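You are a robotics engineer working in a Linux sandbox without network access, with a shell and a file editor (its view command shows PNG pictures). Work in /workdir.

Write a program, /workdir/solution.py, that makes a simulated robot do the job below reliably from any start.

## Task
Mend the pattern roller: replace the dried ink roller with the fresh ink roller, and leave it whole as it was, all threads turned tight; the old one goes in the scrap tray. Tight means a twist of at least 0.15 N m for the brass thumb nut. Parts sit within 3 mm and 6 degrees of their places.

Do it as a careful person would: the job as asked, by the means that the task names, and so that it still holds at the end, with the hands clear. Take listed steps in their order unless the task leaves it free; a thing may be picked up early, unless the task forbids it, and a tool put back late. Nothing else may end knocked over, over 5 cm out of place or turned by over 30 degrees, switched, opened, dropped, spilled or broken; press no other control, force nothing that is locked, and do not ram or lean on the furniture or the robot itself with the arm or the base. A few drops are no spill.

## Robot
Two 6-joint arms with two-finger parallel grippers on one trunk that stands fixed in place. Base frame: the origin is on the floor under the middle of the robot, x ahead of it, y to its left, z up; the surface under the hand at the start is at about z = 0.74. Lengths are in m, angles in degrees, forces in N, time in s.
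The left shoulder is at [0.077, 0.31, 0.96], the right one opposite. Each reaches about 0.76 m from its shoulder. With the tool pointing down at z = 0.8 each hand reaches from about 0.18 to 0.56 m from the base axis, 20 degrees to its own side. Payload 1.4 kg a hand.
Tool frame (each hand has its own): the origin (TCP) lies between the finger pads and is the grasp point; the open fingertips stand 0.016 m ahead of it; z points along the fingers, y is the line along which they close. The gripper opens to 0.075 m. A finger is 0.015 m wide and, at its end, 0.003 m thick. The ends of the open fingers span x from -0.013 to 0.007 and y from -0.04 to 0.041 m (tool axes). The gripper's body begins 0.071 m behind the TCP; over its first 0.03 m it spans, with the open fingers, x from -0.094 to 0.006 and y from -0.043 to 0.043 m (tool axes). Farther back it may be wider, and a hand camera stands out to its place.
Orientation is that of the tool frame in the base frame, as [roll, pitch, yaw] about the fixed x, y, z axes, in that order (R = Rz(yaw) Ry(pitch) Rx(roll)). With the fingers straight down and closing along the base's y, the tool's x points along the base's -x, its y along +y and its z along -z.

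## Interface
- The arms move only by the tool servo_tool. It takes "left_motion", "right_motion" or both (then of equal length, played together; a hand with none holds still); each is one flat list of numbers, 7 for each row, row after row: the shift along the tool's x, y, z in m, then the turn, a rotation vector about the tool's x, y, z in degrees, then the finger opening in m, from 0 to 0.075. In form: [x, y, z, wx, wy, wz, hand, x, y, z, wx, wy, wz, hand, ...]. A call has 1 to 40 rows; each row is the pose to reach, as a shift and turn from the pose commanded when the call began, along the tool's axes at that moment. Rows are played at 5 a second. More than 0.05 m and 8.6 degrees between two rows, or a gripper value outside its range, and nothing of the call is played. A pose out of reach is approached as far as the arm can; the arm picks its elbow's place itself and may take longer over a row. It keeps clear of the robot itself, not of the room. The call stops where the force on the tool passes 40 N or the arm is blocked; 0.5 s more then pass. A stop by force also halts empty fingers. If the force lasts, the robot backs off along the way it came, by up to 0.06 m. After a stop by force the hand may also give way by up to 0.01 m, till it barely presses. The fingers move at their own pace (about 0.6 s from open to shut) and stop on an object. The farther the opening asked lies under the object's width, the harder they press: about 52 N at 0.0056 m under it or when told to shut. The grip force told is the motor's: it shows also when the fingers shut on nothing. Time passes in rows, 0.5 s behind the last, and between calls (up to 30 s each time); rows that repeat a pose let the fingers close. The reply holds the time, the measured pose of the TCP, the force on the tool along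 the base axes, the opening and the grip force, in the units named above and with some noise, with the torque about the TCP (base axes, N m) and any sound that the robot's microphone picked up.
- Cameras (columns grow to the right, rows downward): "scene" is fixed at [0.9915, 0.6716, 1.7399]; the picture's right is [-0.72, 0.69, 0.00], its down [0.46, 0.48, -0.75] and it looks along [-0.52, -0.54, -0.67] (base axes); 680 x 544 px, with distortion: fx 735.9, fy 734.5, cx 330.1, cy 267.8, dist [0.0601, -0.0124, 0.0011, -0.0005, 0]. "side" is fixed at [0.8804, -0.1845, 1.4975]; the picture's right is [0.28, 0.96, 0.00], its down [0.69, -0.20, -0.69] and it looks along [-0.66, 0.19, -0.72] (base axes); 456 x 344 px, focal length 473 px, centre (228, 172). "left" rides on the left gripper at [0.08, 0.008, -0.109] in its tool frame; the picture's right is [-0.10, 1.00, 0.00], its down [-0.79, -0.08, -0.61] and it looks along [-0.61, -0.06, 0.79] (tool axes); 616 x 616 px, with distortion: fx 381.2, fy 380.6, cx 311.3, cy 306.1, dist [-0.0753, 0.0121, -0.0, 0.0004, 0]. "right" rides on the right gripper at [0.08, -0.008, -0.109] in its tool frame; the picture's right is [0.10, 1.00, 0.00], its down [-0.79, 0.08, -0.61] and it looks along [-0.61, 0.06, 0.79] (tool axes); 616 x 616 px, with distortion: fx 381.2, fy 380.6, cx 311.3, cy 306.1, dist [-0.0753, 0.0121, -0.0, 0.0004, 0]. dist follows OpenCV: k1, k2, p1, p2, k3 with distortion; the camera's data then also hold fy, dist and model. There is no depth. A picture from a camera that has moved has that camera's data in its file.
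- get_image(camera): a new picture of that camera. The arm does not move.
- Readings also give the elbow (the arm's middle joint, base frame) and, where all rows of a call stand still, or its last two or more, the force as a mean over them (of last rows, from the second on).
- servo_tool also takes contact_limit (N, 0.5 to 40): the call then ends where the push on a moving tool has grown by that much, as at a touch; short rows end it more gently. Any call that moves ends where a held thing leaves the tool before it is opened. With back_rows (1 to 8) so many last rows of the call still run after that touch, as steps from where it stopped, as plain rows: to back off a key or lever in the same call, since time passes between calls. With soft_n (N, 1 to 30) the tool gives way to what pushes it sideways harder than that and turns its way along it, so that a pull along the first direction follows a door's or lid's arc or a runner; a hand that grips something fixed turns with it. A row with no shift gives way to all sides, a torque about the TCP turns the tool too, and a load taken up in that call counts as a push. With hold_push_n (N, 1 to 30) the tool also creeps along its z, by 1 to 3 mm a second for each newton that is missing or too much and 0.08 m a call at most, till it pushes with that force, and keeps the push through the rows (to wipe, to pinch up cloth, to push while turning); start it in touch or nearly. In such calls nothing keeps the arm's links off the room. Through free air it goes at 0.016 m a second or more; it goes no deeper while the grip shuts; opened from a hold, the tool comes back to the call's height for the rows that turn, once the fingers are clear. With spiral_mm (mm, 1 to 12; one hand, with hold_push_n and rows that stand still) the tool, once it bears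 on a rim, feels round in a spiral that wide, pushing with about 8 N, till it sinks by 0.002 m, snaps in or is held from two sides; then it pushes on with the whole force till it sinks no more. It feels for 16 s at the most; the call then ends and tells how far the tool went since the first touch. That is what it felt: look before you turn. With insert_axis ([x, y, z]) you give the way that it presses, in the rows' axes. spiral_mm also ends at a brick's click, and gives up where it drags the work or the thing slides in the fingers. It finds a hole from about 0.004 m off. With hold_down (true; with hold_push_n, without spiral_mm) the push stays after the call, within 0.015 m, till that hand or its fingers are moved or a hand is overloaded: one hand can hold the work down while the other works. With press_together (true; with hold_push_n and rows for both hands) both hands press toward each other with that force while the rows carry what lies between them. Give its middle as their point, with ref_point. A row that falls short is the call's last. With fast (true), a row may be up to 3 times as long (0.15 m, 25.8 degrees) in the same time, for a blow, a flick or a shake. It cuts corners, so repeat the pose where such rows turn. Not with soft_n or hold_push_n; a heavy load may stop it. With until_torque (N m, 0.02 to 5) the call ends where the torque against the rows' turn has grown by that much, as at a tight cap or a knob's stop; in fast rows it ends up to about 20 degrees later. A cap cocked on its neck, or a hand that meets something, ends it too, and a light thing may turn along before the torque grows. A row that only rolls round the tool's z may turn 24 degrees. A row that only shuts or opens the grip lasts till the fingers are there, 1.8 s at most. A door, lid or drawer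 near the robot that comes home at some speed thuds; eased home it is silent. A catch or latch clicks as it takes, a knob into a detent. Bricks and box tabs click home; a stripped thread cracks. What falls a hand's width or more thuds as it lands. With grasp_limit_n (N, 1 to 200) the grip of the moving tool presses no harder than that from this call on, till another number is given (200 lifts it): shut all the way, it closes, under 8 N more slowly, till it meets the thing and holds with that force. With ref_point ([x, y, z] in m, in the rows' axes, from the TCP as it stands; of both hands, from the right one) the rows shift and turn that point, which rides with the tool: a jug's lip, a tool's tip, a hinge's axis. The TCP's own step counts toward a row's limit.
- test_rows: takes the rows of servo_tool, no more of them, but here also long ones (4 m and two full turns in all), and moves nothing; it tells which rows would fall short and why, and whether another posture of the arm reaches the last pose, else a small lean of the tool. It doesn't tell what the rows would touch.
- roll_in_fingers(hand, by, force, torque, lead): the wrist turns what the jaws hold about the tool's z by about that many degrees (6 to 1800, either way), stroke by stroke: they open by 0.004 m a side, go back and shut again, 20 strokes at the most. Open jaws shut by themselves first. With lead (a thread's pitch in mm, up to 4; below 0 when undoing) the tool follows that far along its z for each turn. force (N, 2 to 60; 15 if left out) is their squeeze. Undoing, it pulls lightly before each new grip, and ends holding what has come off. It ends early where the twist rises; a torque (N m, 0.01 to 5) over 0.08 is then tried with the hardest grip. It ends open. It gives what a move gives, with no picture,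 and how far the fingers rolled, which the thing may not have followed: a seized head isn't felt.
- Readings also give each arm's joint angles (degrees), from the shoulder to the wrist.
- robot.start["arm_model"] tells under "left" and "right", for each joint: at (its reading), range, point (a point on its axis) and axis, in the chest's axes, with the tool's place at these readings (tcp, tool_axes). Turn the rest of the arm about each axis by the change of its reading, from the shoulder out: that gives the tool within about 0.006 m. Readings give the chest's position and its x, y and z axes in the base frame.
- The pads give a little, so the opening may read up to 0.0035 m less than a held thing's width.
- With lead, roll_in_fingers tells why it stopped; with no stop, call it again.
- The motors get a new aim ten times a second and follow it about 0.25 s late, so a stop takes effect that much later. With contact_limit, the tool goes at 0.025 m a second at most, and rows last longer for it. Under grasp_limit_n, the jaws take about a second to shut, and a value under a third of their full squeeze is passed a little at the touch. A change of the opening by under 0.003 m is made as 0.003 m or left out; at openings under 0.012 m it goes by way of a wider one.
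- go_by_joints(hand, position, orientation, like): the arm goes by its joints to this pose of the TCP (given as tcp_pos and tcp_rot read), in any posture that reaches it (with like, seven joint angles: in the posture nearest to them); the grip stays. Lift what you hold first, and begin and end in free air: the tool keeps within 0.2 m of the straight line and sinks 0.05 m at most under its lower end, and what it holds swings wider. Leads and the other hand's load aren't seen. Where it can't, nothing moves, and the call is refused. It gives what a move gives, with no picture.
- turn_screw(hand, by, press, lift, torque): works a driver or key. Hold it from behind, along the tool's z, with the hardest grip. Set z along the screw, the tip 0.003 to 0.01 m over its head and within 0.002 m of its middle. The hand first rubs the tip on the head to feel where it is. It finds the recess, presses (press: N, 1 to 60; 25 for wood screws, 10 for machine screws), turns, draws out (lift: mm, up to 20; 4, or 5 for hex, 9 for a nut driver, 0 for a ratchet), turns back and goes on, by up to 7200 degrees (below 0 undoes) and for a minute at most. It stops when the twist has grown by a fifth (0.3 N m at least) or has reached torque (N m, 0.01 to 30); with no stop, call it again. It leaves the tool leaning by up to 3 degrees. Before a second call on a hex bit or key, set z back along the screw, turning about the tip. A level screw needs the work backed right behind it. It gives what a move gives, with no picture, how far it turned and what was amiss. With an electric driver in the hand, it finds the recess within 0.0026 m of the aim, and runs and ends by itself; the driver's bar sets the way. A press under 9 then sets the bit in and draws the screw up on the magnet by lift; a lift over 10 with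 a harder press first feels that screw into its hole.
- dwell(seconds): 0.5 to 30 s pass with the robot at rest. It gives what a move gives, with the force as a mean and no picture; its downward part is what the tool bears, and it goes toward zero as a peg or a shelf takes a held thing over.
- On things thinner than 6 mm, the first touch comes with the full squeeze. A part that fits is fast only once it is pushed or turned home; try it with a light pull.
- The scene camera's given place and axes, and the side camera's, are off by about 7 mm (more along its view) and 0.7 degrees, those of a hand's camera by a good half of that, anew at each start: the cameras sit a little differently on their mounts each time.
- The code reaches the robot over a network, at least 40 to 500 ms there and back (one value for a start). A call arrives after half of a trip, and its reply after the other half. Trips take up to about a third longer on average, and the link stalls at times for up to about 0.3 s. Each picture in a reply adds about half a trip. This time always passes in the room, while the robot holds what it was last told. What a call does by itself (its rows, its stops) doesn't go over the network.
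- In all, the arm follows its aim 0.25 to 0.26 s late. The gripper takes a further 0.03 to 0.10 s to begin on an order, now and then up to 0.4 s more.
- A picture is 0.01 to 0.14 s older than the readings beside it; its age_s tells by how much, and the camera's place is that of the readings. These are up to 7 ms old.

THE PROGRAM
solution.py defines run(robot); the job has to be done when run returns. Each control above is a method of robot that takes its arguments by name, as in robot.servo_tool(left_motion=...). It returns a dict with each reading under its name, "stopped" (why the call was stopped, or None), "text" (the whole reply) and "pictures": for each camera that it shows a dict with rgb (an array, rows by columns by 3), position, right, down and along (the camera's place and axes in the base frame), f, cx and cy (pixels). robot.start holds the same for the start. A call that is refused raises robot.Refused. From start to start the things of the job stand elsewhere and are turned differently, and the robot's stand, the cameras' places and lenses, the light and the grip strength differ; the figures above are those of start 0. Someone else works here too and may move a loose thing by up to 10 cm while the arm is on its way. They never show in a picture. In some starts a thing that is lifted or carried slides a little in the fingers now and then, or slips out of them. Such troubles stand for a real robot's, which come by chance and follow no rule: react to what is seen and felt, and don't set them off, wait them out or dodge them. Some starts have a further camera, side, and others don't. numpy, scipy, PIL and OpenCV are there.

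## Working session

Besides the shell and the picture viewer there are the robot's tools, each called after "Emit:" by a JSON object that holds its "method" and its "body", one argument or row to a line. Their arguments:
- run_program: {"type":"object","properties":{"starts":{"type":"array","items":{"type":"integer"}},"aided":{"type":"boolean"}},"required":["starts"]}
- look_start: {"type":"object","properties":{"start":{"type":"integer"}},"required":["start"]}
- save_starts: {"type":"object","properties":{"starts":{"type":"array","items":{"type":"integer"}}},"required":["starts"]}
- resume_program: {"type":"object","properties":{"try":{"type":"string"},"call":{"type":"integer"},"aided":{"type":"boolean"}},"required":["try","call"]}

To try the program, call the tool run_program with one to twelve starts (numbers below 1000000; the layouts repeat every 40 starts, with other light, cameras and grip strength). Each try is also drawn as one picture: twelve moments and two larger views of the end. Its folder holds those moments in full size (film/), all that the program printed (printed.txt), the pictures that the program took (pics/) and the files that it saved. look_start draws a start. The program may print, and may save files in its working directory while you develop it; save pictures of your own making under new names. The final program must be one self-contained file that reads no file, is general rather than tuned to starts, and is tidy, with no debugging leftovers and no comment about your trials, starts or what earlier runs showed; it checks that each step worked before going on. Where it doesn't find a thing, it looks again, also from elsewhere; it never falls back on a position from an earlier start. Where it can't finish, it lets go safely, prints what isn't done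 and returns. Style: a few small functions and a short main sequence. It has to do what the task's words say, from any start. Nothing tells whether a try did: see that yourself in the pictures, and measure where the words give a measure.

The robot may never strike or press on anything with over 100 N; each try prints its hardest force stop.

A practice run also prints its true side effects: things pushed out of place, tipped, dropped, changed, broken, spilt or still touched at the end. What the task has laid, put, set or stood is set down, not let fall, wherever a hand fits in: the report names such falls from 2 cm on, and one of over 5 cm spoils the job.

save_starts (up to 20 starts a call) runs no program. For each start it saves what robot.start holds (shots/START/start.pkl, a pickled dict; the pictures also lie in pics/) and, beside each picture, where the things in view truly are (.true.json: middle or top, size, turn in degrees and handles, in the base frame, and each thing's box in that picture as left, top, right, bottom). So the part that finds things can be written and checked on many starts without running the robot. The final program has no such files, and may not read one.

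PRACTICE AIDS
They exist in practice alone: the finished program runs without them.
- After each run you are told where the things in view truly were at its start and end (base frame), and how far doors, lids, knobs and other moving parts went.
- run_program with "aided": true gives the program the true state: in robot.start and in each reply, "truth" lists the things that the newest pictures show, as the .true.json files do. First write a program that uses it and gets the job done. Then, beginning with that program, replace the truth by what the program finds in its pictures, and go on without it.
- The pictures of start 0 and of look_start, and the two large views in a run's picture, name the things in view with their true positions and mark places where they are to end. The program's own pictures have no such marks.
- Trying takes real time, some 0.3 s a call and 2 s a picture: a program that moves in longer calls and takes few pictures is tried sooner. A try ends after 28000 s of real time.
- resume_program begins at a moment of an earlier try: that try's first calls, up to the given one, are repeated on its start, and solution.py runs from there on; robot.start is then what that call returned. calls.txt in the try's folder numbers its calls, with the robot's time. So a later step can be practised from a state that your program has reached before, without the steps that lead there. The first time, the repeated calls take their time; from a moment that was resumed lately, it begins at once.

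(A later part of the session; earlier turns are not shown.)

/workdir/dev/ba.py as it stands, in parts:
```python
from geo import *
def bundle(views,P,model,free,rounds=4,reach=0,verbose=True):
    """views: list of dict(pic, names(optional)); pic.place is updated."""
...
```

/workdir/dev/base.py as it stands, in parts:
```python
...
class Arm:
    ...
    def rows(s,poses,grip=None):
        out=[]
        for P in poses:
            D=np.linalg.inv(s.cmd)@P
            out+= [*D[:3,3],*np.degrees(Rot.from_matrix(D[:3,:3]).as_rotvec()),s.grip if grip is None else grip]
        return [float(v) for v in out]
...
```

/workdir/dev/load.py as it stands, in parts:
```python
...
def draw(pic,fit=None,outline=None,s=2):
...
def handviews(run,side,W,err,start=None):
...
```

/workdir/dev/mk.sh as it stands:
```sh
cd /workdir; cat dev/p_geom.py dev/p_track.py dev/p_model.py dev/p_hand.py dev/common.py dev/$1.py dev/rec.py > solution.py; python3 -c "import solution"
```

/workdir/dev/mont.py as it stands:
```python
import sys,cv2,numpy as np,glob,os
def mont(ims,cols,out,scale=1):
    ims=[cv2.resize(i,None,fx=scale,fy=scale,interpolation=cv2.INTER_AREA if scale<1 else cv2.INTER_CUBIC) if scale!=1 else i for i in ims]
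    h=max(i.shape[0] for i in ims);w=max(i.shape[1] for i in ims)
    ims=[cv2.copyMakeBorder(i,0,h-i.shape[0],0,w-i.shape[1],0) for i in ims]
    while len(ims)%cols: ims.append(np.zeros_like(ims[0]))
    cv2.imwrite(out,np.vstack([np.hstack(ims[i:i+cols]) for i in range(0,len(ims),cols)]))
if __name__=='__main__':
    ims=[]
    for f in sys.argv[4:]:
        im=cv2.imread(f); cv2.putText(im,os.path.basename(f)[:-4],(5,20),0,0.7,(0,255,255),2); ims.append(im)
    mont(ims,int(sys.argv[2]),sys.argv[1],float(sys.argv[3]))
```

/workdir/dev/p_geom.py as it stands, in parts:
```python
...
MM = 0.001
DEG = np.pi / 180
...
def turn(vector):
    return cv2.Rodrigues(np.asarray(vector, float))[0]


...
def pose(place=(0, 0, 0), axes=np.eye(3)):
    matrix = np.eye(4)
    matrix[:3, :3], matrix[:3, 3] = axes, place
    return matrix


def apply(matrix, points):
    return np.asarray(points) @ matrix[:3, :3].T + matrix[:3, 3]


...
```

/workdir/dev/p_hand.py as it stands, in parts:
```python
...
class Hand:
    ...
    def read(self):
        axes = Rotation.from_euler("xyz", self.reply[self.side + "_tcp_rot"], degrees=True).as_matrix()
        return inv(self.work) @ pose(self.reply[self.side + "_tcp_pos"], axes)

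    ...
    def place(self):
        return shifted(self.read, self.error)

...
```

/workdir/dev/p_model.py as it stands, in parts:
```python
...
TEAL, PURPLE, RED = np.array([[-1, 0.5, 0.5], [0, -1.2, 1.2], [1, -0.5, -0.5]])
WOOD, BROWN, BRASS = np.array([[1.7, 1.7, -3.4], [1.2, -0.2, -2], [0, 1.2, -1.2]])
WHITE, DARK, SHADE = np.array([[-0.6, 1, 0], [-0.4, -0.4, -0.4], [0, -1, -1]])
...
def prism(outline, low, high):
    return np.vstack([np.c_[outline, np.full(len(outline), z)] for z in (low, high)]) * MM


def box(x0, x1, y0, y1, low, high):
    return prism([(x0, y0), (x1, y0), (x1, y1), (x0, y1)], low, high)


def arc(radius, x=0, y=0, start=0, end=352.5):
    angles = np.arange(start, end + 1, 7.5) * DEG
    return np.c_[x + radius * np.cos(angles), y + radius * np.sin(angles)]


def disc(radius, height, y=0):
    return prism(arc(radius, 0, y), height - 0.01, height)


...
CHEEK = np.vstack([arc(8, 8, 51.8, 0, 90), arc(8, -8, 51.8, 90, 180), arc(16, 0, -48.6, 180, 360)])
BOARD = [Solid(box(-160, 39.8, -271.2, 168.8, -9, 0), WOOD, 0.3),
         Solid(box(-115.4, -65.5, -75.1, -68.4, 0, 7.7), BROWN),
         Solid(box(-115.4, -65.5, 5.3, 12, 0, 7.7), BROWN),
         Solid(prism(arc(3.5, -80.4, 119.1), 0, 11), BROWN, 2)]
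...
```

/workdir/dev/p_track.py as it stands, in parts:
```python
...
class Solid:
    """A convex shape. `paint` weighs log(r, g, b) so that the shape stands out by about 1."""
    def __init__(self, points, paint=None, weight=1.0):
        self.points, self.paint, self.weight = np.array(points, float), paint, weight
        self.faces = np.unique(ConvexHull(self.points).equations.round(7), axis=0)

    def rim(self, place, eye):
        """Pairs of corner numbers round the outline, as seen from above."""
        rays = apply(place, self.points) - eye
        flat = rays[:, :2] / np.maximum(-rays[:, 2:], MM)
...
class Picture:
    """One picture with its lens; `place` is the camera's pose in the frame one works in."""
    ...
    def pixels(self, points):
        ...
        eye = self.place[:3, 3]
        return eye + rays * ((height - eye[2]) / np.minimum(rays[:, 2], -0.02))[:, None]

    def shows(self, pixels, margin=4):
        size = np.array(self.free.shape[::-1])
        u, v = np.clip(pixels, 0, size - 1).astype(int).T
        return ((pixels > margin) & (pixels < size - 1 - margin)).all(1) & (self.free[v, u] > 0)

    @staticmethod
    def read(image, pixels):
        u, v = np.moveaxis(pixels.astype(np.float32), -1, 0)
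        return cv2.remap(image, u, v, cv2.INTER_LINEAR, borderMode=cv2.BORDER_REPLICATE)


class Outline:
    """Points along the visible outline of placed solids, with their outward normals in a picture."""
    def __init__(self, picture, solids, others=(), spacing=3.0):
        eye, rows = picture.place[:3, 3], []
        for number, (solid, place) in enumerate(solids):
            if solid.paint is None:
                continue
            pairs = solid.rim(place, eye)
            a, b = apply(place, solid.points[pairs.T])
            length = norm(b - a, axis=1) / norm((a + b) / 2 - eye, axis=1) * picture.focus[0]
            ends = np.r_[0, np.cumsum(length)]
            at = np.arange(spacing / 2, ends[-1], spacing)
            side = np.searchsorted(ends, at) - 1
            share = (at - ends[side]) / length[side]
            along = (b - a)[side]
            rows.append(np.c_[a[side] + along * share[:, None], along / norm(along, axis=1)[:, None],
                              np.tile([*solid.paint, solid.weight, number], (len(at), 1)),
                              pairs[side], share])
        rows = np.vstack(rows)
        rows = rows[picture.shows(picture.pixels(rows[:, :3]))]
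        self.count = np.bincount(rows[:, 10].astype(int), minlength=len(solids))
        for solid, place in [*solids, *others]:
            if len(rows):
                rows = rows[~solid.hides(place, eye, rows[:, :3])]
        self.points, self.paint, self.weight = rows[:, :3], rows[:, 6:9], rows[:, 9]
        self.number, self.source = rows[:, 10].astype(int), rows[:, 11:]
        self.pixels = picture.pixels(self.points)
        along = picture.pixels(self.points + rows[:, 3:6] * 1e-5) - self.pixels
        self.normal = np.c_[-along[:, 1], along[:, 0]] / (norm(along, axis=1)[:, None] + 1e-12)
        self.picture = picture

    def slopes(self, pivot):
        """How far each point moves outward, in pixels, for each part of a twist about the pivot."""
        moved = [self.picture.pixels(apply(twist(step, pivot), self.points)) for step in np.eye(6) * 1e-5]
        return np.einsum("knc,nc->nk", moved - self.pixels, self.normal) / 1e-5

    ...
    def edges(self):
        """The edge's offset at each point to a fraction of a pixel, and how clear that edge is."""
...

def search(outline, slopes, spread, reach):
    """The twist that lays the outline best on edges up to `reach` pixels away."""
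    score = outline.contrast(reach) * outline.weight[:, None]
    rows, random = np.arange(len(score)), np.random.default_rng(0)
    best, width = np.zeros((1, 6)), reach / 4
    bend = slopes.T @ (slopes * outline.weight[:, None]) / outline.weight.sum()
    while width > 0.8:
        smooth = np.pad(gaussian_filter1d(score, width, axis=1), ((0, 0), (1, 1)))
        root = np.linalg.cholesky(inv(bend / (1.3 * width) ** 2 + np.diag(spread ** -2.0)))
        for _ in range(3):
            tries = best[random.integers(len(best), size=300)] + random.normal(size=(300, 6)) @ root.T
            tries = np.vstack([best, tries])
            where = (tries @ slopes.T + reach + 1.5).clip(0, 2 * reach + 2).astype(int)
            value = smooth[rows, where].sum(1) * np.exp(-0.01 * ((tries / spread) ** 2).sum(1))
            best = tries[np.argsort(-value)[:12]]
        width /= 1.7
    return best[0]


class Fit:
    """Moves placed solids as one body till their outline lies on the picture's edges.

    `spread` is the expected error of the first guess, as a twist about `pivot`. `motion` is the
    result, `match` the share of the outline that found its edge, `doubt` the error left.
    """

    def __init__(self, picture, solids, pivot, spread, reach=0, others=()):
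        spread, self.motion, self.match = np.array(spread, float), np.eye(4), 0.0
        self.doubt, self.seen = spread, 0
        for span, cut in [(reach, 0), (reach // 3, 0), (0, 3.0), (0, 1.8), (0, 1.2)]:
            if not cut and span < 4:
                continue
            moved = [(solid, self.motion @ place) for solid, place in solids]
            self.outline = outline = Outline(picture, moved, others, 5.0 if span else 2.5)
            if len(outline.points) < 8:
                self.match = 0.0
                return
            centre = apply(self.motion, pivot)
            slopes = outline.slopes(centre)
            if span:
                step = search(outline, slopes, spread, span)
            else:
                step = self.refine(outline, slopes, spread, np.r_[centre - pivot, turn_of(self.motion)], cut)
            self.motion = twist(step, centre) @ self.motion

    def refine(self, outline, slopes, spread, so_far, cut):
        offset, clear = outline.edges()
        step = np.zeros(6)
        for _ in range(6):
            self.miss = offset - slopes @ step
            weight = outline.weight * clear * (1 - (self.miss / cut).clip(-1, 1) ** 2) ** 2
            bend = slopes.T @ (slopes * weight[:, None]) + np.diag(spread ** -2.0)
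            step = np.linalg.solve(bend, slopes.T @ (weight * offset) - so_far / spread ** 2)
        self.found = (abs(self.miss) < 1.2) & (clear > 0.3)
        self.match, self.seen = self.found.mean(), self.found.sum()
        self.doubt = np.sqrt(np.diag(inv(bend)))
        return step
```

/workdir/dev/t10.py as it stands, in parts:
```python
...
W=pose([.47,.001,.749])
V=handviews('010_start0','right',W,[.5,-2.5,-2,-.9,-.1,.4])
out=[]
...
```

```bash
cd /workdir/dev; cat > t11.py <<'EOF'
from load import *
exec(open('ba.py').read().replace('from geo import *',''))
W=pose([.47,.001,.749])
V=handviews('010_start0','right',W,[.5,-2.5,-2,-.9,-.1,.4])[-7:]
def ring(r,x=0,y=0): return arc(r,x,y)
P0=dict(fx=.5,fy=1.,fa=.5,bw=14,by0=-58.6,by1=-30.6,bz=36,wr=25.3,wz=33.5,sy=-44.6,sr=3,sz=53,cx0=23,cx1=17,cy0=-52,cy1=-34,cz=8,dy0=35,dy1=53,hubr=7.5,hubz=34,rr=14.5,rz0=8,rz1=34,lw=16,lz=6,ux=0.,uy=0.)
def model(P):
    g=type('g',(),P); F=pose([g.fx*MM,g.fy*MM,0],turn([0,0,g.fa*DEG])); f=lambda p:apply(F,p)
    M={'b%d'%i:(s.points,s.paint,s.weight) for i,s in enumerate(BOARD)}
    for k in(1,-1):
        M['c%d'%k]=(box(k*g.cx0,k*g.cx1,g.cy0,g.cy1,0,g.cz),BROWN,1); M['d%d'%k]=(box(k*g.cx0,k*g.cx1,g.dy0,g.dy1,0,g.cz),BROWN,1)
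    M.update(block=(f(box(-g.bw,g.bw,g.by0,g.by1,6,g.bz)),TEAL,1),disc=(f(disc(g.wr,g.wz,44)),WHITE,1),wheel=(f(prism(arc(28.5,0,44),8,33)),None,1),
      stud=(f(prism(arc(g.sr,0,g.sy),36,g.sz)),-TEAL,1),lower=(f(prism(CHEEK*[g.lw/16,1],0,g.lz)),TEAL,1),handle=(f(box(-13,13,-156,-58,8,34)),None,1),
      roller=(f(prism(arc(g.rr,g.ux,g.uy),g.rz0,g.rz1)),None,1),hub=(f(prism(arc(g.hubr,g.ux,g.uy),g.hubz,g.hubz+.01)),-DARK*2,1),
      pin=(f(prism(arc(3),34,42)),None,1),pin2=(f(prism(arc(3,0,44),34,42)),None,1))
    return M
P=bundle(V,P0,model,[k for k in P0 if k not in('rr','rz0','rz1')],8,16)
mont([draw(v['pic'],v['fit'],s=2)[:700] for v in V[:6]],2,'../v/m.png',.65)
EOF
python3 t11.py
```

```text
0 [0.63 0.83] 1.536371540912191
1 [0.72 0.62] 0.8980070052476002
2 [0.75 0.56] 0.8439342857280262
3 [0.75 0.57] 1.0630927875004996
4 [0.77 0.56] 0.9786248996158016
5 [0.77 0.37] 0.38654615416795585
6 [0.78 0.36] 0.49421066112788803
7 [0.8  0.27] 0.15905918729804272
{'fx': (0.08, 0.05), 'fy': (0.78, 0.07), 'fa': (0.75, 0.04), 'bw': (12.88, 0.07), 'by0': (-58.75, 0.09), 'by1': (-28.77, 0.25), 'bz': (34.75, 0.12), 'wr': (25.29, 0.03), 'wz': (33.44, 0.07), 'sy': (-45.17, 0.08), 'sr': (2.97, 0.03), 'sz': (52.04, 0.17), 'cx0': (24.43, 0.05), 'cx1': (16.28, 0.09), 'cy0': (-55.67, 0.09), 'cy1': (-37.67, 0.09), 'cz': (6.84, 0.13), 'dy0': (33.04, 0.12), 'dy1': (50.63, 0.21), 'hubr': (7.03, 3.0), 'hubz': (33.52, 3.0), 'lw': (15.76, 0.05), 'lz': (7.45, 0.15), 'ux': (-0.05, 3.0), 'uy': (-0.3, 3.0)}
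```

View /workdir/v/m.png

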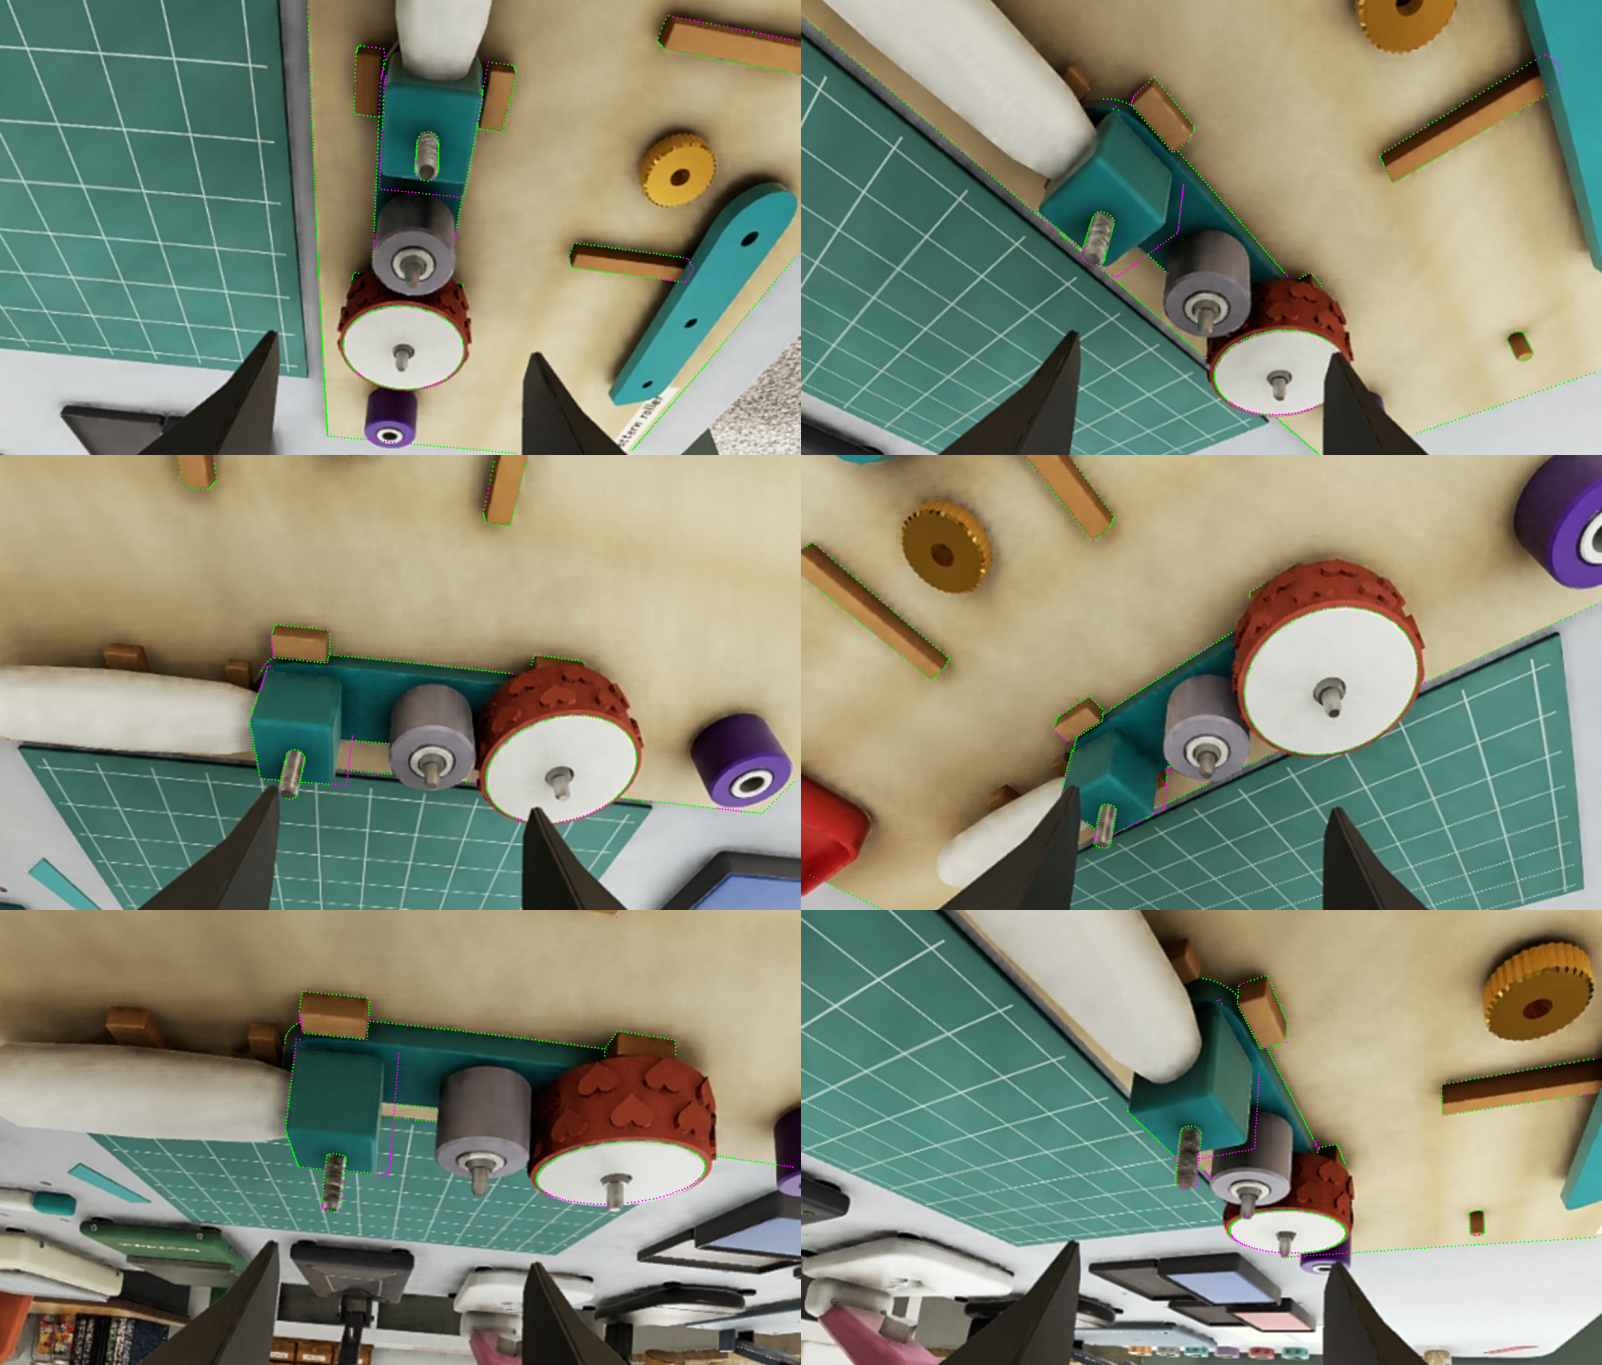

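```bash
cd /workdir; python3 - <<'EOF'
import cv2,sys,json,glob
sys.path.insert(0,'dev')
from mont import mont
ims=[]
for f,b in(('runs/008_start0/pics/005_left.png',(50,200,250,350)),('runs/008_start0/pics/009_left.png',(150,250,350,400))):
    ims.append(cv2.resize(cv2.imread(f)[b[1]:b[3],b[0]:b[2]],None,fx=2,fy=2,interpolation=cv2.INTER_CUBIC))
for s,cam,n in((0,'right','scrap tray'),(3,'right','scrap tray'),(18,'side','scrap tray'),(18,'right','scrap tray'),(23,'left','fresh ink roller'),(23,'right','fresh ink roller'),(15,'left','fresh ink roller'),(27,'side','fresh ink roller'),(31,'side','fresh ink roller'),(35,'side','fresh ink roller')):
    fs=glob.glob('shots/%d/**/*%s.true.json'%(s,cam),recursive=True)
    if not fs: continue
    T=json.load(open(fs[0])); T=T if isinstance(T,list) else T.get('things',T)
    for t in T:
        if t['name']==n:
            k=[k for k in t if 'box' in k][0]; l,u,r,d=t[k]; cx,cy=(l+r)//2,(u+d)//2; w=max(r-l,d-u,30)*0.9
            im=cv2.imread(fs[0].replace('.true.json','.png')); ims.append(cv2.resize(cv2.getRectSubPix(im,(int(w*2),int(w*1.5)),(float(cx),float(cy))),(400,300),interpolation=cv2.INTER_CUBIC))
mont(ims,4,'v/m.png',1)
EOF
```

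```text
Traceback (most recent call last):
  File "<stdin>", line 13, in <module>
IndexError: list index out of range
```

View /workdir/v/m.png

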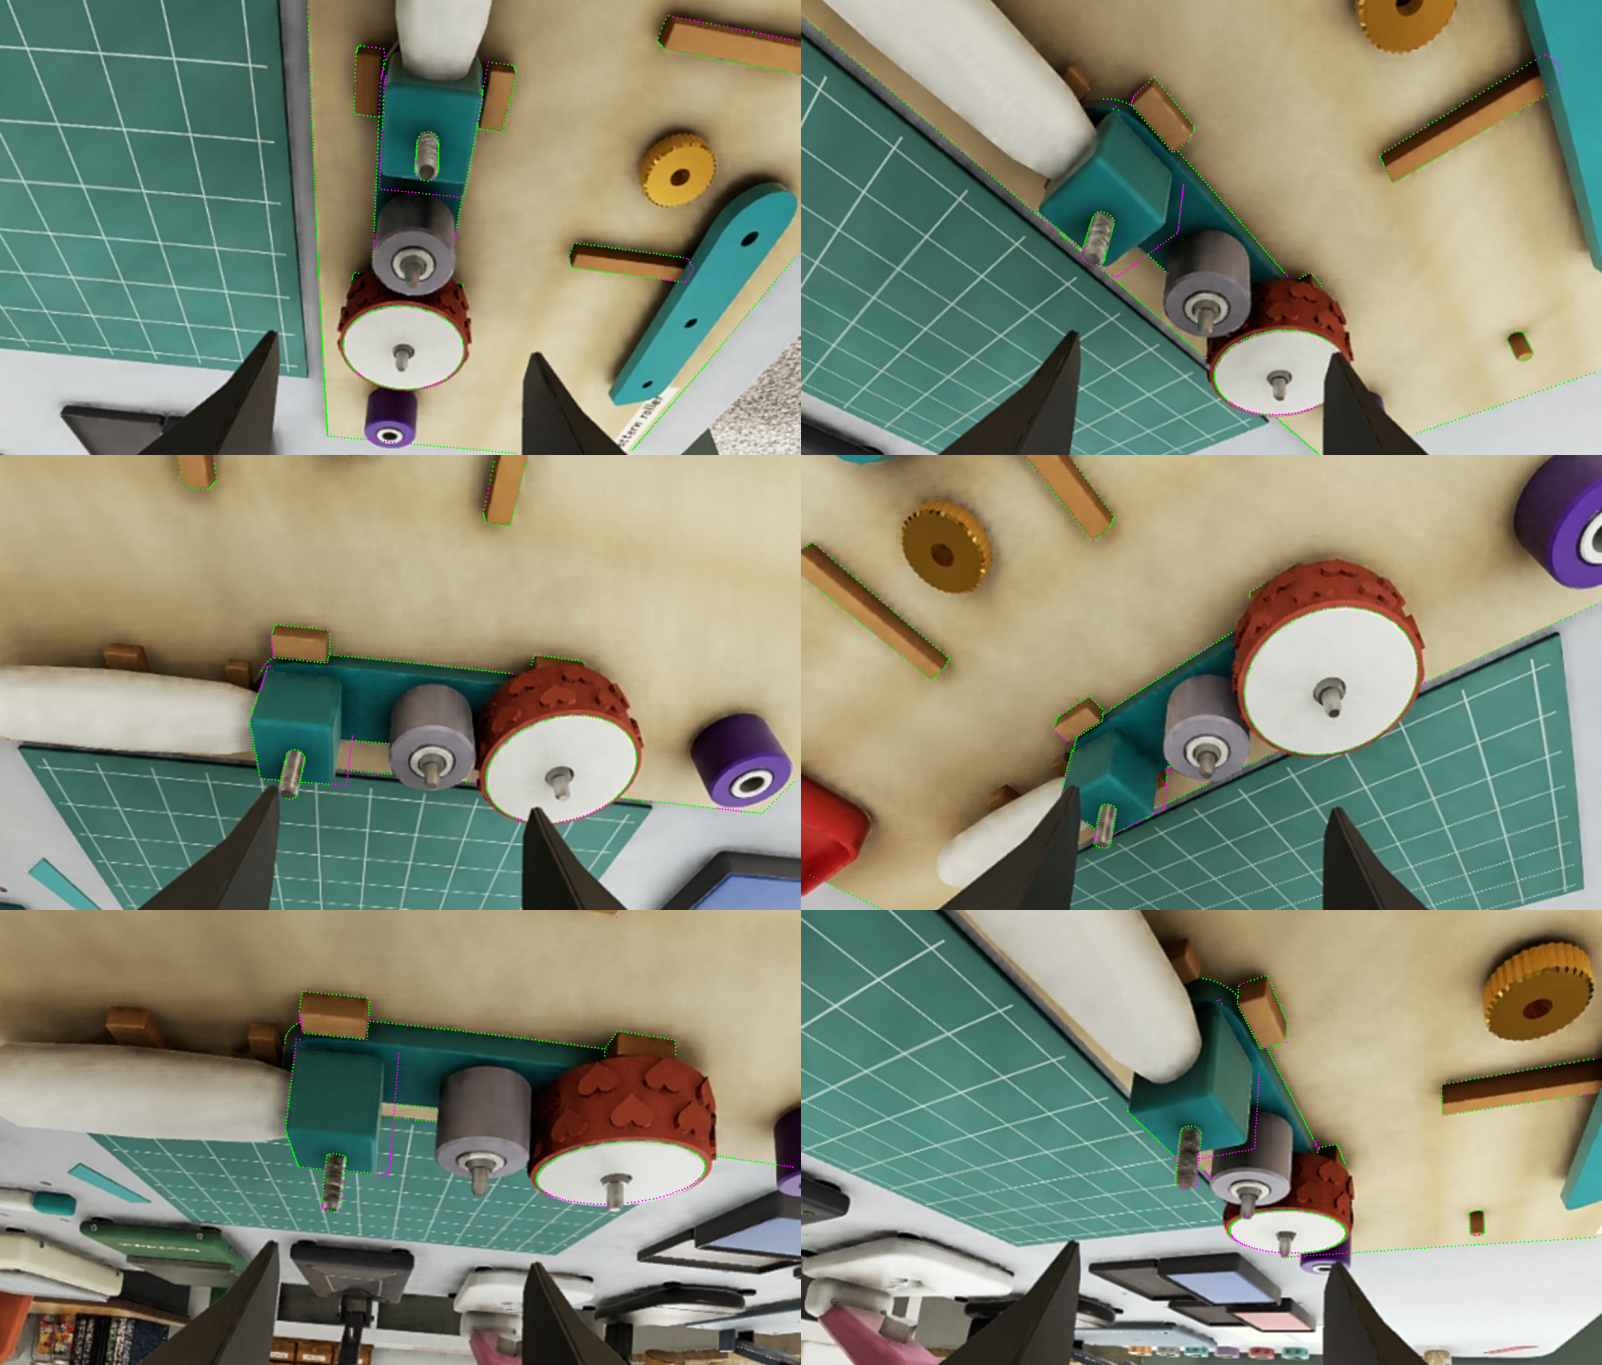

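```bash
cd /workdir; rm -f v/m.png; python3 - <<'EOF'
import cv2,sys,json,glob
sys.path.insert(0,'dev')
from mont import mont
ims=[]
for f,b in(('runs/008_start0/pics/005_left.png',(50,200,250,350)),('runs/008_start0/pics/009_left.png',(150,250,350,400))):
    ims.append(cv2.resize(cv2.imread(f)[b[1]:b[3],b[0]:b[2]],None,fx=2,fy=2,interpolation=cv2.INTER_CUBIC))
for s,cam,n in((0,'right','scrap tray'),(3,'right','scrap tray'),(18,'side','scrap tray'),(18,'right','scrap tray'),(23,'left','fresh ink roller'),(23,'right','fresh ink roller'),(15,'left','fresh ink roller'),(27,'side','fresh ink roller'),(31,'side','fresh ink roller'),(35,'side','fresh ink roller')):
    fs=glob.glob('shots/%d/**/*%s.true.json'%(s,cam),recursive=True)
    if not fs: continue
    T=json.load(open(fs[0])); T=T if isinstance(T,list) else T.get('things',T)
    for t in T:
        if t['name']==n:
            k=[k for k in t if isinstance(t[k],list) and len(t[k])==4][0]; l,u,r,d=t[k]; cx,cy=(l+r)//2,(u+d)//2; w=max(r-l,d-u,30)*0.9
            im=cv2.imread(fs[0].replace('.true.json','.png')); ims.append(cv2.resize(cv2.getRectSubPix(im,(int(w*2),int(w*1.5)),(float(cx),float(cy))),(400,300),interpolation=cv2.INTER_CUBIC))
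print(k,fs); mont(ims,4,'v/m.png',.8)
EOF
```

```text
Traceback (most recent call last):
  File "<stdin>", line 13, in <module>
IndexError: list index out of range
```

View /workdir/v/m.png

```text
The path /workdir/v/m.png does not exist. Please provide a valid path.
```

```bash
cd /workdir; ls shots/0 shots/0/pics; head -c 700 shots/0/pics/*side.true.json
```

```text
shots/0:
pics
start.pkl

shots/0/pics:
000_left.json
000_left.png
000_left.true.json
000_right.json
000_right.png
000_right.true.json
000_scene.json
000_scene.png
000_scene.true.json
000_side.json
000_side.png
000_side.true.json
{"time_s": 0.0, "things": [{"name": "stamp wheel", "centre": [0.47, 0.045, 0.77], "size": [0.056, 0.056, 0.026], "yaw": -90.0, "tilt": 0, "foot_top_z": [0.757, 0.783], "box": [272, 248, 302, 281]}, {"name": "fresh ink roller", "centre": [0.47, 0.123, 0.762], "size": [0.029, 0.029, 0.026], "yaw": -54.0, "tilt": 0, "foot_top_z": [0.749, 0.775], "box": [317, 247, 335, 267]}, {"name": "side plate", "centre": [0.47, -0.001, 0.788], "size": [0.124, 0.032, 0.006], "yaw": -90.0, "tilt": 0, "foot_top_z": [0.785, 0.791], "box": [227, 250, 298, 281]}, {"name": "brass thumb nut", "centre": [0.47, -0.043, 0.796], "size": [0.024, 0.024, 0.01], "yaw": -90.0, "tilt": 0, "foot_top_z": [0.791, 0.801], "box": 
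```

```bash
cd /workdir; rm -f v/m.png; python3 - <<'EOF'
import cv2,sys,json,glob
sys.path.insert(0,'dev')
from mont import mont
ims=[]
for f,b in(('runs/008_start0/pics/005_left.png',(50,200,250,350)),('runs/008_start0/pics/009_left.png',(150,250,350,400))):
    ims.append(cv2.resize(cv2.imread(f)[b[1]:b[3],b[0]:b[2]],None,fx=2,fy=2,interpolation=cv2.INTER_CUBIC))
for s,cam,n in((0,'right','scrap tray'),(3,'right','scrap tray'),(18,'side','scrap tray'),(18,'right','scrap tray'),(23,'left','fresh ink roller'),(23,'right','fresh ink roller'),(23,'side','fresh ink roller'),(15,'left','fresh ink roller'),(27,'side','fresh ink roller'),(31,'side','fresh ink roller'),(35,'side','fresh ink roller')):
    fs=glob.glob('shots/%d/pics/*%s.true.json'%(s,cam))
    if not fs: continue
    for t in json.load(open(fs[0]))['things']:
        if t['name']==n and 'box' in t:
            l,u,r,d=t['box']; cx,cy=(l+r)//2,(u+d)//2; w=max(r-l,d-u,30)*0.9
            im=cv2.imread(fs[0].replace('.true.json','.png')); ims.append(cv2.resize(cv2.getRectSubPix(im,(int(w*2),int(w*1.5)),(float(cx),float(cy))),(400,300),interpolation=cv2.INTER_CUBIC)); print(s,cam)
mont(ims,4,'v/m.png',.8)
EOF
```

```text
0 right
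3 right
18 side
18 right
23 right
23 side
15 left
27 side
31 side
35 side
```

View /workdir/v/m.png

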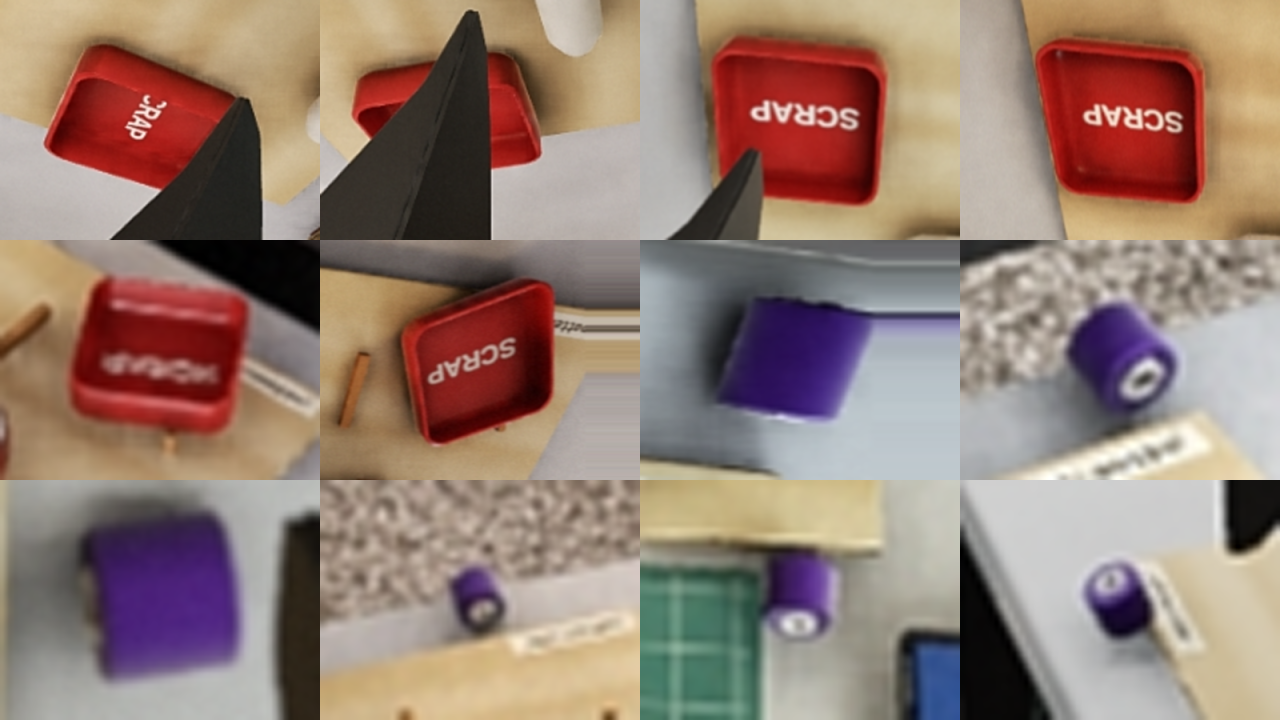

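```bash
cd /workdir/dev; cp p_track.py old_track.py; cp p_model.py old_model.py; cp p_hand.py old_hand.py; cp p_geom.py old_geom.py
cat > p_geom.py <<'EOF'
import cv2
import numpy as np
from scipy.ndimage import gaussian_filter1d
from scipy.spatial import ConvexHull
from scipy.spatial.transform import Rotation

MM = 0.001
DEG = np.pi / 180
UP = np.array([0.0, 0.0, 1.0])
HERE = np.eye(4)
inv = np.linalg.inv
norm = np.linalg.norm


class Trouble(Exception):
    """A step that can't be finished."""


# ---------------------------------------------------------------- poses

def turn(vector):
    return cv2.Rodrigues(np.asarray(vector, float))[0]


def turn_of(matrix):
    return Rotation.from_matrix(matrix[:3, :3]).as_rotvec()


def pose(place=(0, 0, 0), axes=np.eye(3)):
    matrix = np.eye(4)
    matrix[:3, :3], matrix[:3, 3] = axes, place
    return matrix


def standing(place, yaw=0.0, tilt=0.0):
    return pose(place, turn(UP * yaw * DEG) @ turn([0, tilt * DEG, 0]))


def apply(matrix, points):
    return np.asarray(points) @ matrix[:3, :3].T + matrix[:3, 3]


def twist(step, pivot):
    """The motion that shifts by step[:3] and turns by step[3:], in the axes of the pivot pose."""
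    return pivot @ pose(step[:3], turn(step[3:])) @ inv(pivot)


def shifted(place, step):
    return pose(place[:3, 3] + step[:3], turn(step[3:]) @ place[:3, :3])


def gap(goal, now):
    """The step by which one pose is shifted to another."""
    return np.r_[goal[:3, 3] - now[:3, 3], turn_of(goal[:3, :3] @ now[:3, :3].T)]


def raised(place, height):
    return pose(UP * height) @ place


def bearing(vector):
    return np.arctan2(vector[1], vector[0]) / DEG


def tilt_of(place):
    return np.arccos(min(abs(place[2, 2]), 1)) / DEG


def spread(*values):
    """Expected errors: three shifts in mm and three turns in degrees."""
    return np.array(values) * np.repeat([MM, DEG], 3) + 1e-7


EOF
python3 - <<'EOF'
s=open('old_track.py').read()
a=s.index('    def slopes(self, pivot):'); b=s.index('def search(')
s=s[:s.index('class Fit:')]+'''class Fit:
    """Moves bodies till their outlines lie on a picture's edges.

    A body is (placed solids, pivot pose, spread); the first one carries the others along.
    `motions` are the results, `match` is the share of the outline that found its edge.
    """

    def __init__(self, picture, bodies, reach=0, others=()):
        self.bodies, self.motions = bodies, [HERE] * len(bodies)
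        self.owner = np.repeat(np.arange(len(bodies)), [len(body[0]) for body in bodies])
        self.spread = np.concatenate([body[2] for body in bodies])
        for span, cut in [(reach, 0), (reach // 3, 0), (0, 3.0), (0, 1.8), (0, 1.2)]:
            if not cut and span < 4:
                continue
            totals = [self.motions[0]] + [self.motions[0] @ motion for motion in self.motions[1:]]
            solids = [(solid, total @ place) for total, body in zip(totals, bodies) for solid, place in body[0]]
            self.outline = outline = Outline(picture, solids, others, 4.0 if span else 2.5)
            if len(outline.points) < 8:
                self.match = self.seen = 0
                return
            slopes = np.hstack([outline.slopes(total @ body[1]) * (self.owner[outline.number, None] * k == k * k)
                                for k, (total, body) in enumerate(zip(totals, bodies))])
            steps = search(outline, slopes, self.spread, span) if span else self.refine(slopes, cut)
            self.motions = [motion @ twist(step, body[1])
                            for motion, step, body in zip(self.motions, steps.reshape(-1, 6), bodies)]

    def refine(self, slopes, cut):
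        so_far = np.concatenate([gap(inv(body[1]) @ motion @ body[1], HERE)
                                 for motion, body in zip(self.motions, self.bodies)])
        offset, clear = self.outline.edges()
        step = np.zeros(len(so_far))
        for _ in range(6):
            miss = offset - slopes @ step
            weight = self.outline.weight * clear * (1 - (miss / cut).clip(-1, 1) ** 2) ** 2
            bend = slopes.T @ (slopes * weight[:, None]) + np.diag(self.spread ** -2.0)
            step = np.linalg.solve(bend, slopes.T @ (weight * offset) - so_far / self.spread ** 2)
        self.found = (abs(miss) < 1.2) & (clear > 0.3)
        self.match, self.seen = self.found.mean(), self.found.sum()
        self.doubt = np.sqrt(np.diag(inv(bend)))
        return step


'''
s=s.replace("best, width = np.zeros((1, 6)), reach / 4","best, width = np.zeros((1, len(spread))), reach / 4").replace("random.normal(size=(300, 6))","random.normal(size=(300, len(spread)))")
s=s.replace("""        self.count = np.bincount(rows[:, 10].astype(int), minlength=len(solids))\n""","")
s=s.replace('''        self.faces = np.unique(ConvexHull(self.points).equations.round(7), axis=0)
''','''        self.faces = np.unique(ConvexHull(self.points).equations.round(7), axis=0)
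        random = np.random.default_rng(0)
        ends, share = self.points[random.integers(len(points), size=(2, 200))], random.random((200, 1))
        self.cloud = np.vstack([self.points, ends[0] * share + ends[1] * (1 - share)])
''')
s=s.replace('''    @staticmethod
    def read(''','''    def mask(self, points, margin=3):
        """Leaves out the part of the picture that these points span."""
        hull = cv2.convexHull(self.pixels(points).round().astype(np.int32))
        cv2.fillConvexPoly(self.free, hull, 0)
        cv2.polylines(self.free, [hull], True, 0, 2 * margin)

    @staticmethod
    def read(''')
open('p_track.py','w').write(s)
EOF
cat > p_model.py <<'EOF'
# ---------------------------------------------------------------- the things, in the work frame
# Its origin lies on the board's top under the ink roller's axle, y runs from handle to wheel.
# Shapes are given in mm.

TEAL, PURPLE, RED = np.array([[-1, 0.5, 0.5], [0, -1.2, 1.2], [1, -0.5, -0.5]])
WOOD, BROWN, BRASS = np.array([[1.7, 1.7, -3.4], [1.2, -0.2, -2], [0, 1.2, -1.2]])
WHITE, DARK, SHADE = np.array([[-0.6, 1, 0], [-0.4, -0.4, -0.4], [0, -1, -1]])
MAUVE = np.array([0.5, -2.5, 1.2])


def prism(outline, low, high):
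    return np.vstack([np.c_[outline, np.full(len(outline), z)] for z in (low, high)]) * MM


def box(x0, x1, y0, y1, low, high):
    return prism([(x0, y0), (x1, y0), (x1, y1), (x0, y1)], low, high)


def arc(radius, x=0, y=0, start=0, end=352.5):
    angles = np.arange(start, end + 1, 7.5) * DEG
    return np.c_[x + radius * np.cos(angles), y + radius * np.sin(angles)]


def disc(radius, height, y=0):
    return prism(arc(radius, 0, y), height - 0.01, height)


def roller(paint):
    ends = [Solid(disc(radius, z), colour) for z in (-13, 13) for radius, colour in ((7, -1.5 * DARK), (4.3, DARK))]
    return [Solid(prism(arc(14.5), -12.5, 12.5), paint), *ends]


TABLE = -9 * MM
STUD = -45
EDGES = (-160, 39.8, -271.2, 168.8)
CHEEK = np.vstack([arc(8, 8, 51.8, 0, 90), arc(8, -8, 51.8, 90, 180), arc(16, 0, -48.6, 180, 360)])
SQUARE = np.vstack([arc(10, 32.5 * x, 32.5 * y, start, start + 90)
                    for x, y, start in ((1, 1, 0), (-1, 1, 90), (-1, -1, 180), (1, -1, 270))])
SHAPES = {
    "board": [Solid(box(*EDGES, -9, 0), WOOD, 0.3), Solid(prism(arc(3.5, -80.4, 119.1), 0, 11), BROWN, 2),
              *(Solid(box(-115.4, -65.5, y, y + 6.7, 0, 7.7), BROWN) for y in (-75.1, 5.3)),
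              *(Solid(box(x, x + 8, y, y + 18, 0, 6.9), BROWN) for x in (-24.4, 16.4) for y in (-55.7, 33))],
    "frame": [Solid(disc(25.3, 33.5, 44), WHITE), Solid(prism(arc(28.5, 0, 44), 8, 33)),
              Solid(prism(CHEEK, 0, 6), TEAL, 0.5), Solid(box(-13, 13, -58.8, -33.2, 6, 35), TEAL, 0.5),
              Solid(prism(arc(3, 0, STUD), 36, 52.5), -TEAL), Solid(box(-13, 13, -156, -58, 8, 34)),
              *(Solid(prism(arc(3, 0, y), 6, 41)) for y in (0, 44))],
    "plate": [Solid(prism(CHEEK, -3, 3), TEAL), *(Solid(disc(3.1, 3, y), SHADE, 2) for y in (0, 44))],
    "nut": [Solid(prism(arc(11.7), -5, 4.9)), Solid(disc(11.7, 5), BRASS)],
    "old": roller(MAUVE),
    "fresh": roller(PURPLE),
    "tray": [Solid(prism(SQUARE, -12, 12), RED)],
}
SEATS = {"plate": pose(UP * 39 * MM), "nut": pose(np.array([0, STUD, 47]) * MM),
         "old": pose(UP * 21 * MM), "fresh": pose(UP * 21 * MM)}


def placed(name, place):
    return [(solid, place) for solid in SHAPES[name]]


EOF
cat > t12.py <<'EOF'
from load import *
import json
# colour statistics of the things in the start pictures
def chroma(im):
    L=np.log(cv2.GaussianBlur(im.astype(np.float32),(0,0),.8)+12); return L[...,0]-L[...,1],L[...,2]-L[...,1],L[...,1]
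R={}
for s in range(40):
    st=pickle.load(open('../shots/%d/start.pkl'%s,'rb'))
    for cam,d in st['pictures'].items():
        T={t['name']:t for t in json.load(open('../shots/%d/pics/000_%s.true.json'%(s,cam)))['things']}
        pic=Picture(d); a,b,g=chroma(d['rgb'])
        for n,k in(('side plate','teal'),('fresh ink roller','purple'),('scrap tray','red'),('brass thumb nut','brass'),('craft mat','mat'),('pattern roller board','wood')):
            if n not in T or 'box' not in T[n]: continue
            l,u,r,dn=np.clip(T[n]['box'],0,None); A,B=a[u:dn,l:r].ravel(),b[u:dn,l:r].ravel()
            if len(A)<60: continue
            sc={'teal':-A,'purple':B+A,'red':A,'brass':-B,'mat':-A,'wood':-B}[k]; o=np.argsort(-sc); o=o[int(len(o)*.1):int(len(o)*(.5 if k in('mat','wood') else .2))]
            R.setdefault((k,cam if cam in('scene','side') else 'hand'),[]).append((np.median(A[o]),np.median(B[o])))
for k in sorted(R): x=np.array(R[k]); print(k,len(x),'a',np.percentile(x[:,0],[0,10,50,90,100]),'b',np.percentile(x[:,1],[0,10,50,90,100]))
EOF
python3 t12.py
```

```text
('brass', 'hand') 64 a [-0.1   0.2   0.29  0.38  0.42] b [-1.17 -1.09 -0.96 -0.76 -0.38]
('brass', 'scene') 40 a [0.16 0.27 0.34 0.41 0.47] b [-1.19 -1.11 -1.02 -0.89 -0.79]
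('brass', 'side') 39 a [-0.    0.2   0.28  0.38  0.43] b [-1.02 -0.95 -0.76 -0.65 -0.3 ]
('mat', 'hand') 72 a [-0.52 -0.44 -0.38 -0.33 -0.25] b [-0.18 -0.14 -0.09 -0.06 -0.02]
('mat', 'scene') 36 a [-0.51 -0.46 -0.42 -0.37 -0.27] b [-0.18 -0.15 -0.1  -0.07 -0.04]
('mat', 'side') 36 a [-0.47 -0.44 -0.39 -0.33 -0.21] b [-0.17 -0.14 -0.09 -0.06 -0.01]
('purple', 'hand') 76 a [0.17 0.4  0.5  0.61 0.66] b [0.08 0.65 0.81 0.99 1.24]
('purple', 'scene') 40 a [0.28 0.4  0.47 0.6  0.69] b [0.62 0.65 0.72 0.88 1.13]
('purple', 'side') 40 a [0.16 0.33 0.45 0.61 0.79] b [0.42 0.52 0.66 0.83 0.96]
('red', 'hand') 75 a [0.96 1.31 1.53 1.62 1.69] b [-0.42 -0.21 -0.12 -0.06 -0.02]
('red', 'scene') 40 a [1.39 1.48 1.56 1.64 1.67] b [-0.19 -0.17 -0.11 -0.07 -0.05]
('red', 'side') 40 a [1.31 1.41 1.48 1.58 1.67] b [-0.19 -0.17 -0.12 -0.07 -0.01]
('teal', 'hand') 78 a [-1.3  -1.23 -1.12 -0.55 -0.01] b [-0.08 -0.05 -0.01  0.03  0.06]
('teal', 'scene') 40 a [-1.28 -1.22 -1.14 -0.89 -0.48] b [-0.1  -0.05 -0.    0.03  0.05]
('teal', 'side') 40 a [-1.22 -1.15 -1.   -0.74 -0.42] b [-0.07 -0.05 -0.    0.04  0.08]
('wood', 'hand') 80 a [0.04 0.08 0.11 0.15 0.19] b [-0.36 -0.32 -0.26 -0.21 -0.18]
('wood', 'scene') 40 a [0.05 0.08 0.11 0.14 0.19] b [-0.33 -0.3  -0.25 -0.19 -0.15]
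('wood', 'side') 40 a [0.06 0.07 0.1  0.14 0.16] b [-0.34 -0.29 -0.22 -0.17 -0.02]
```

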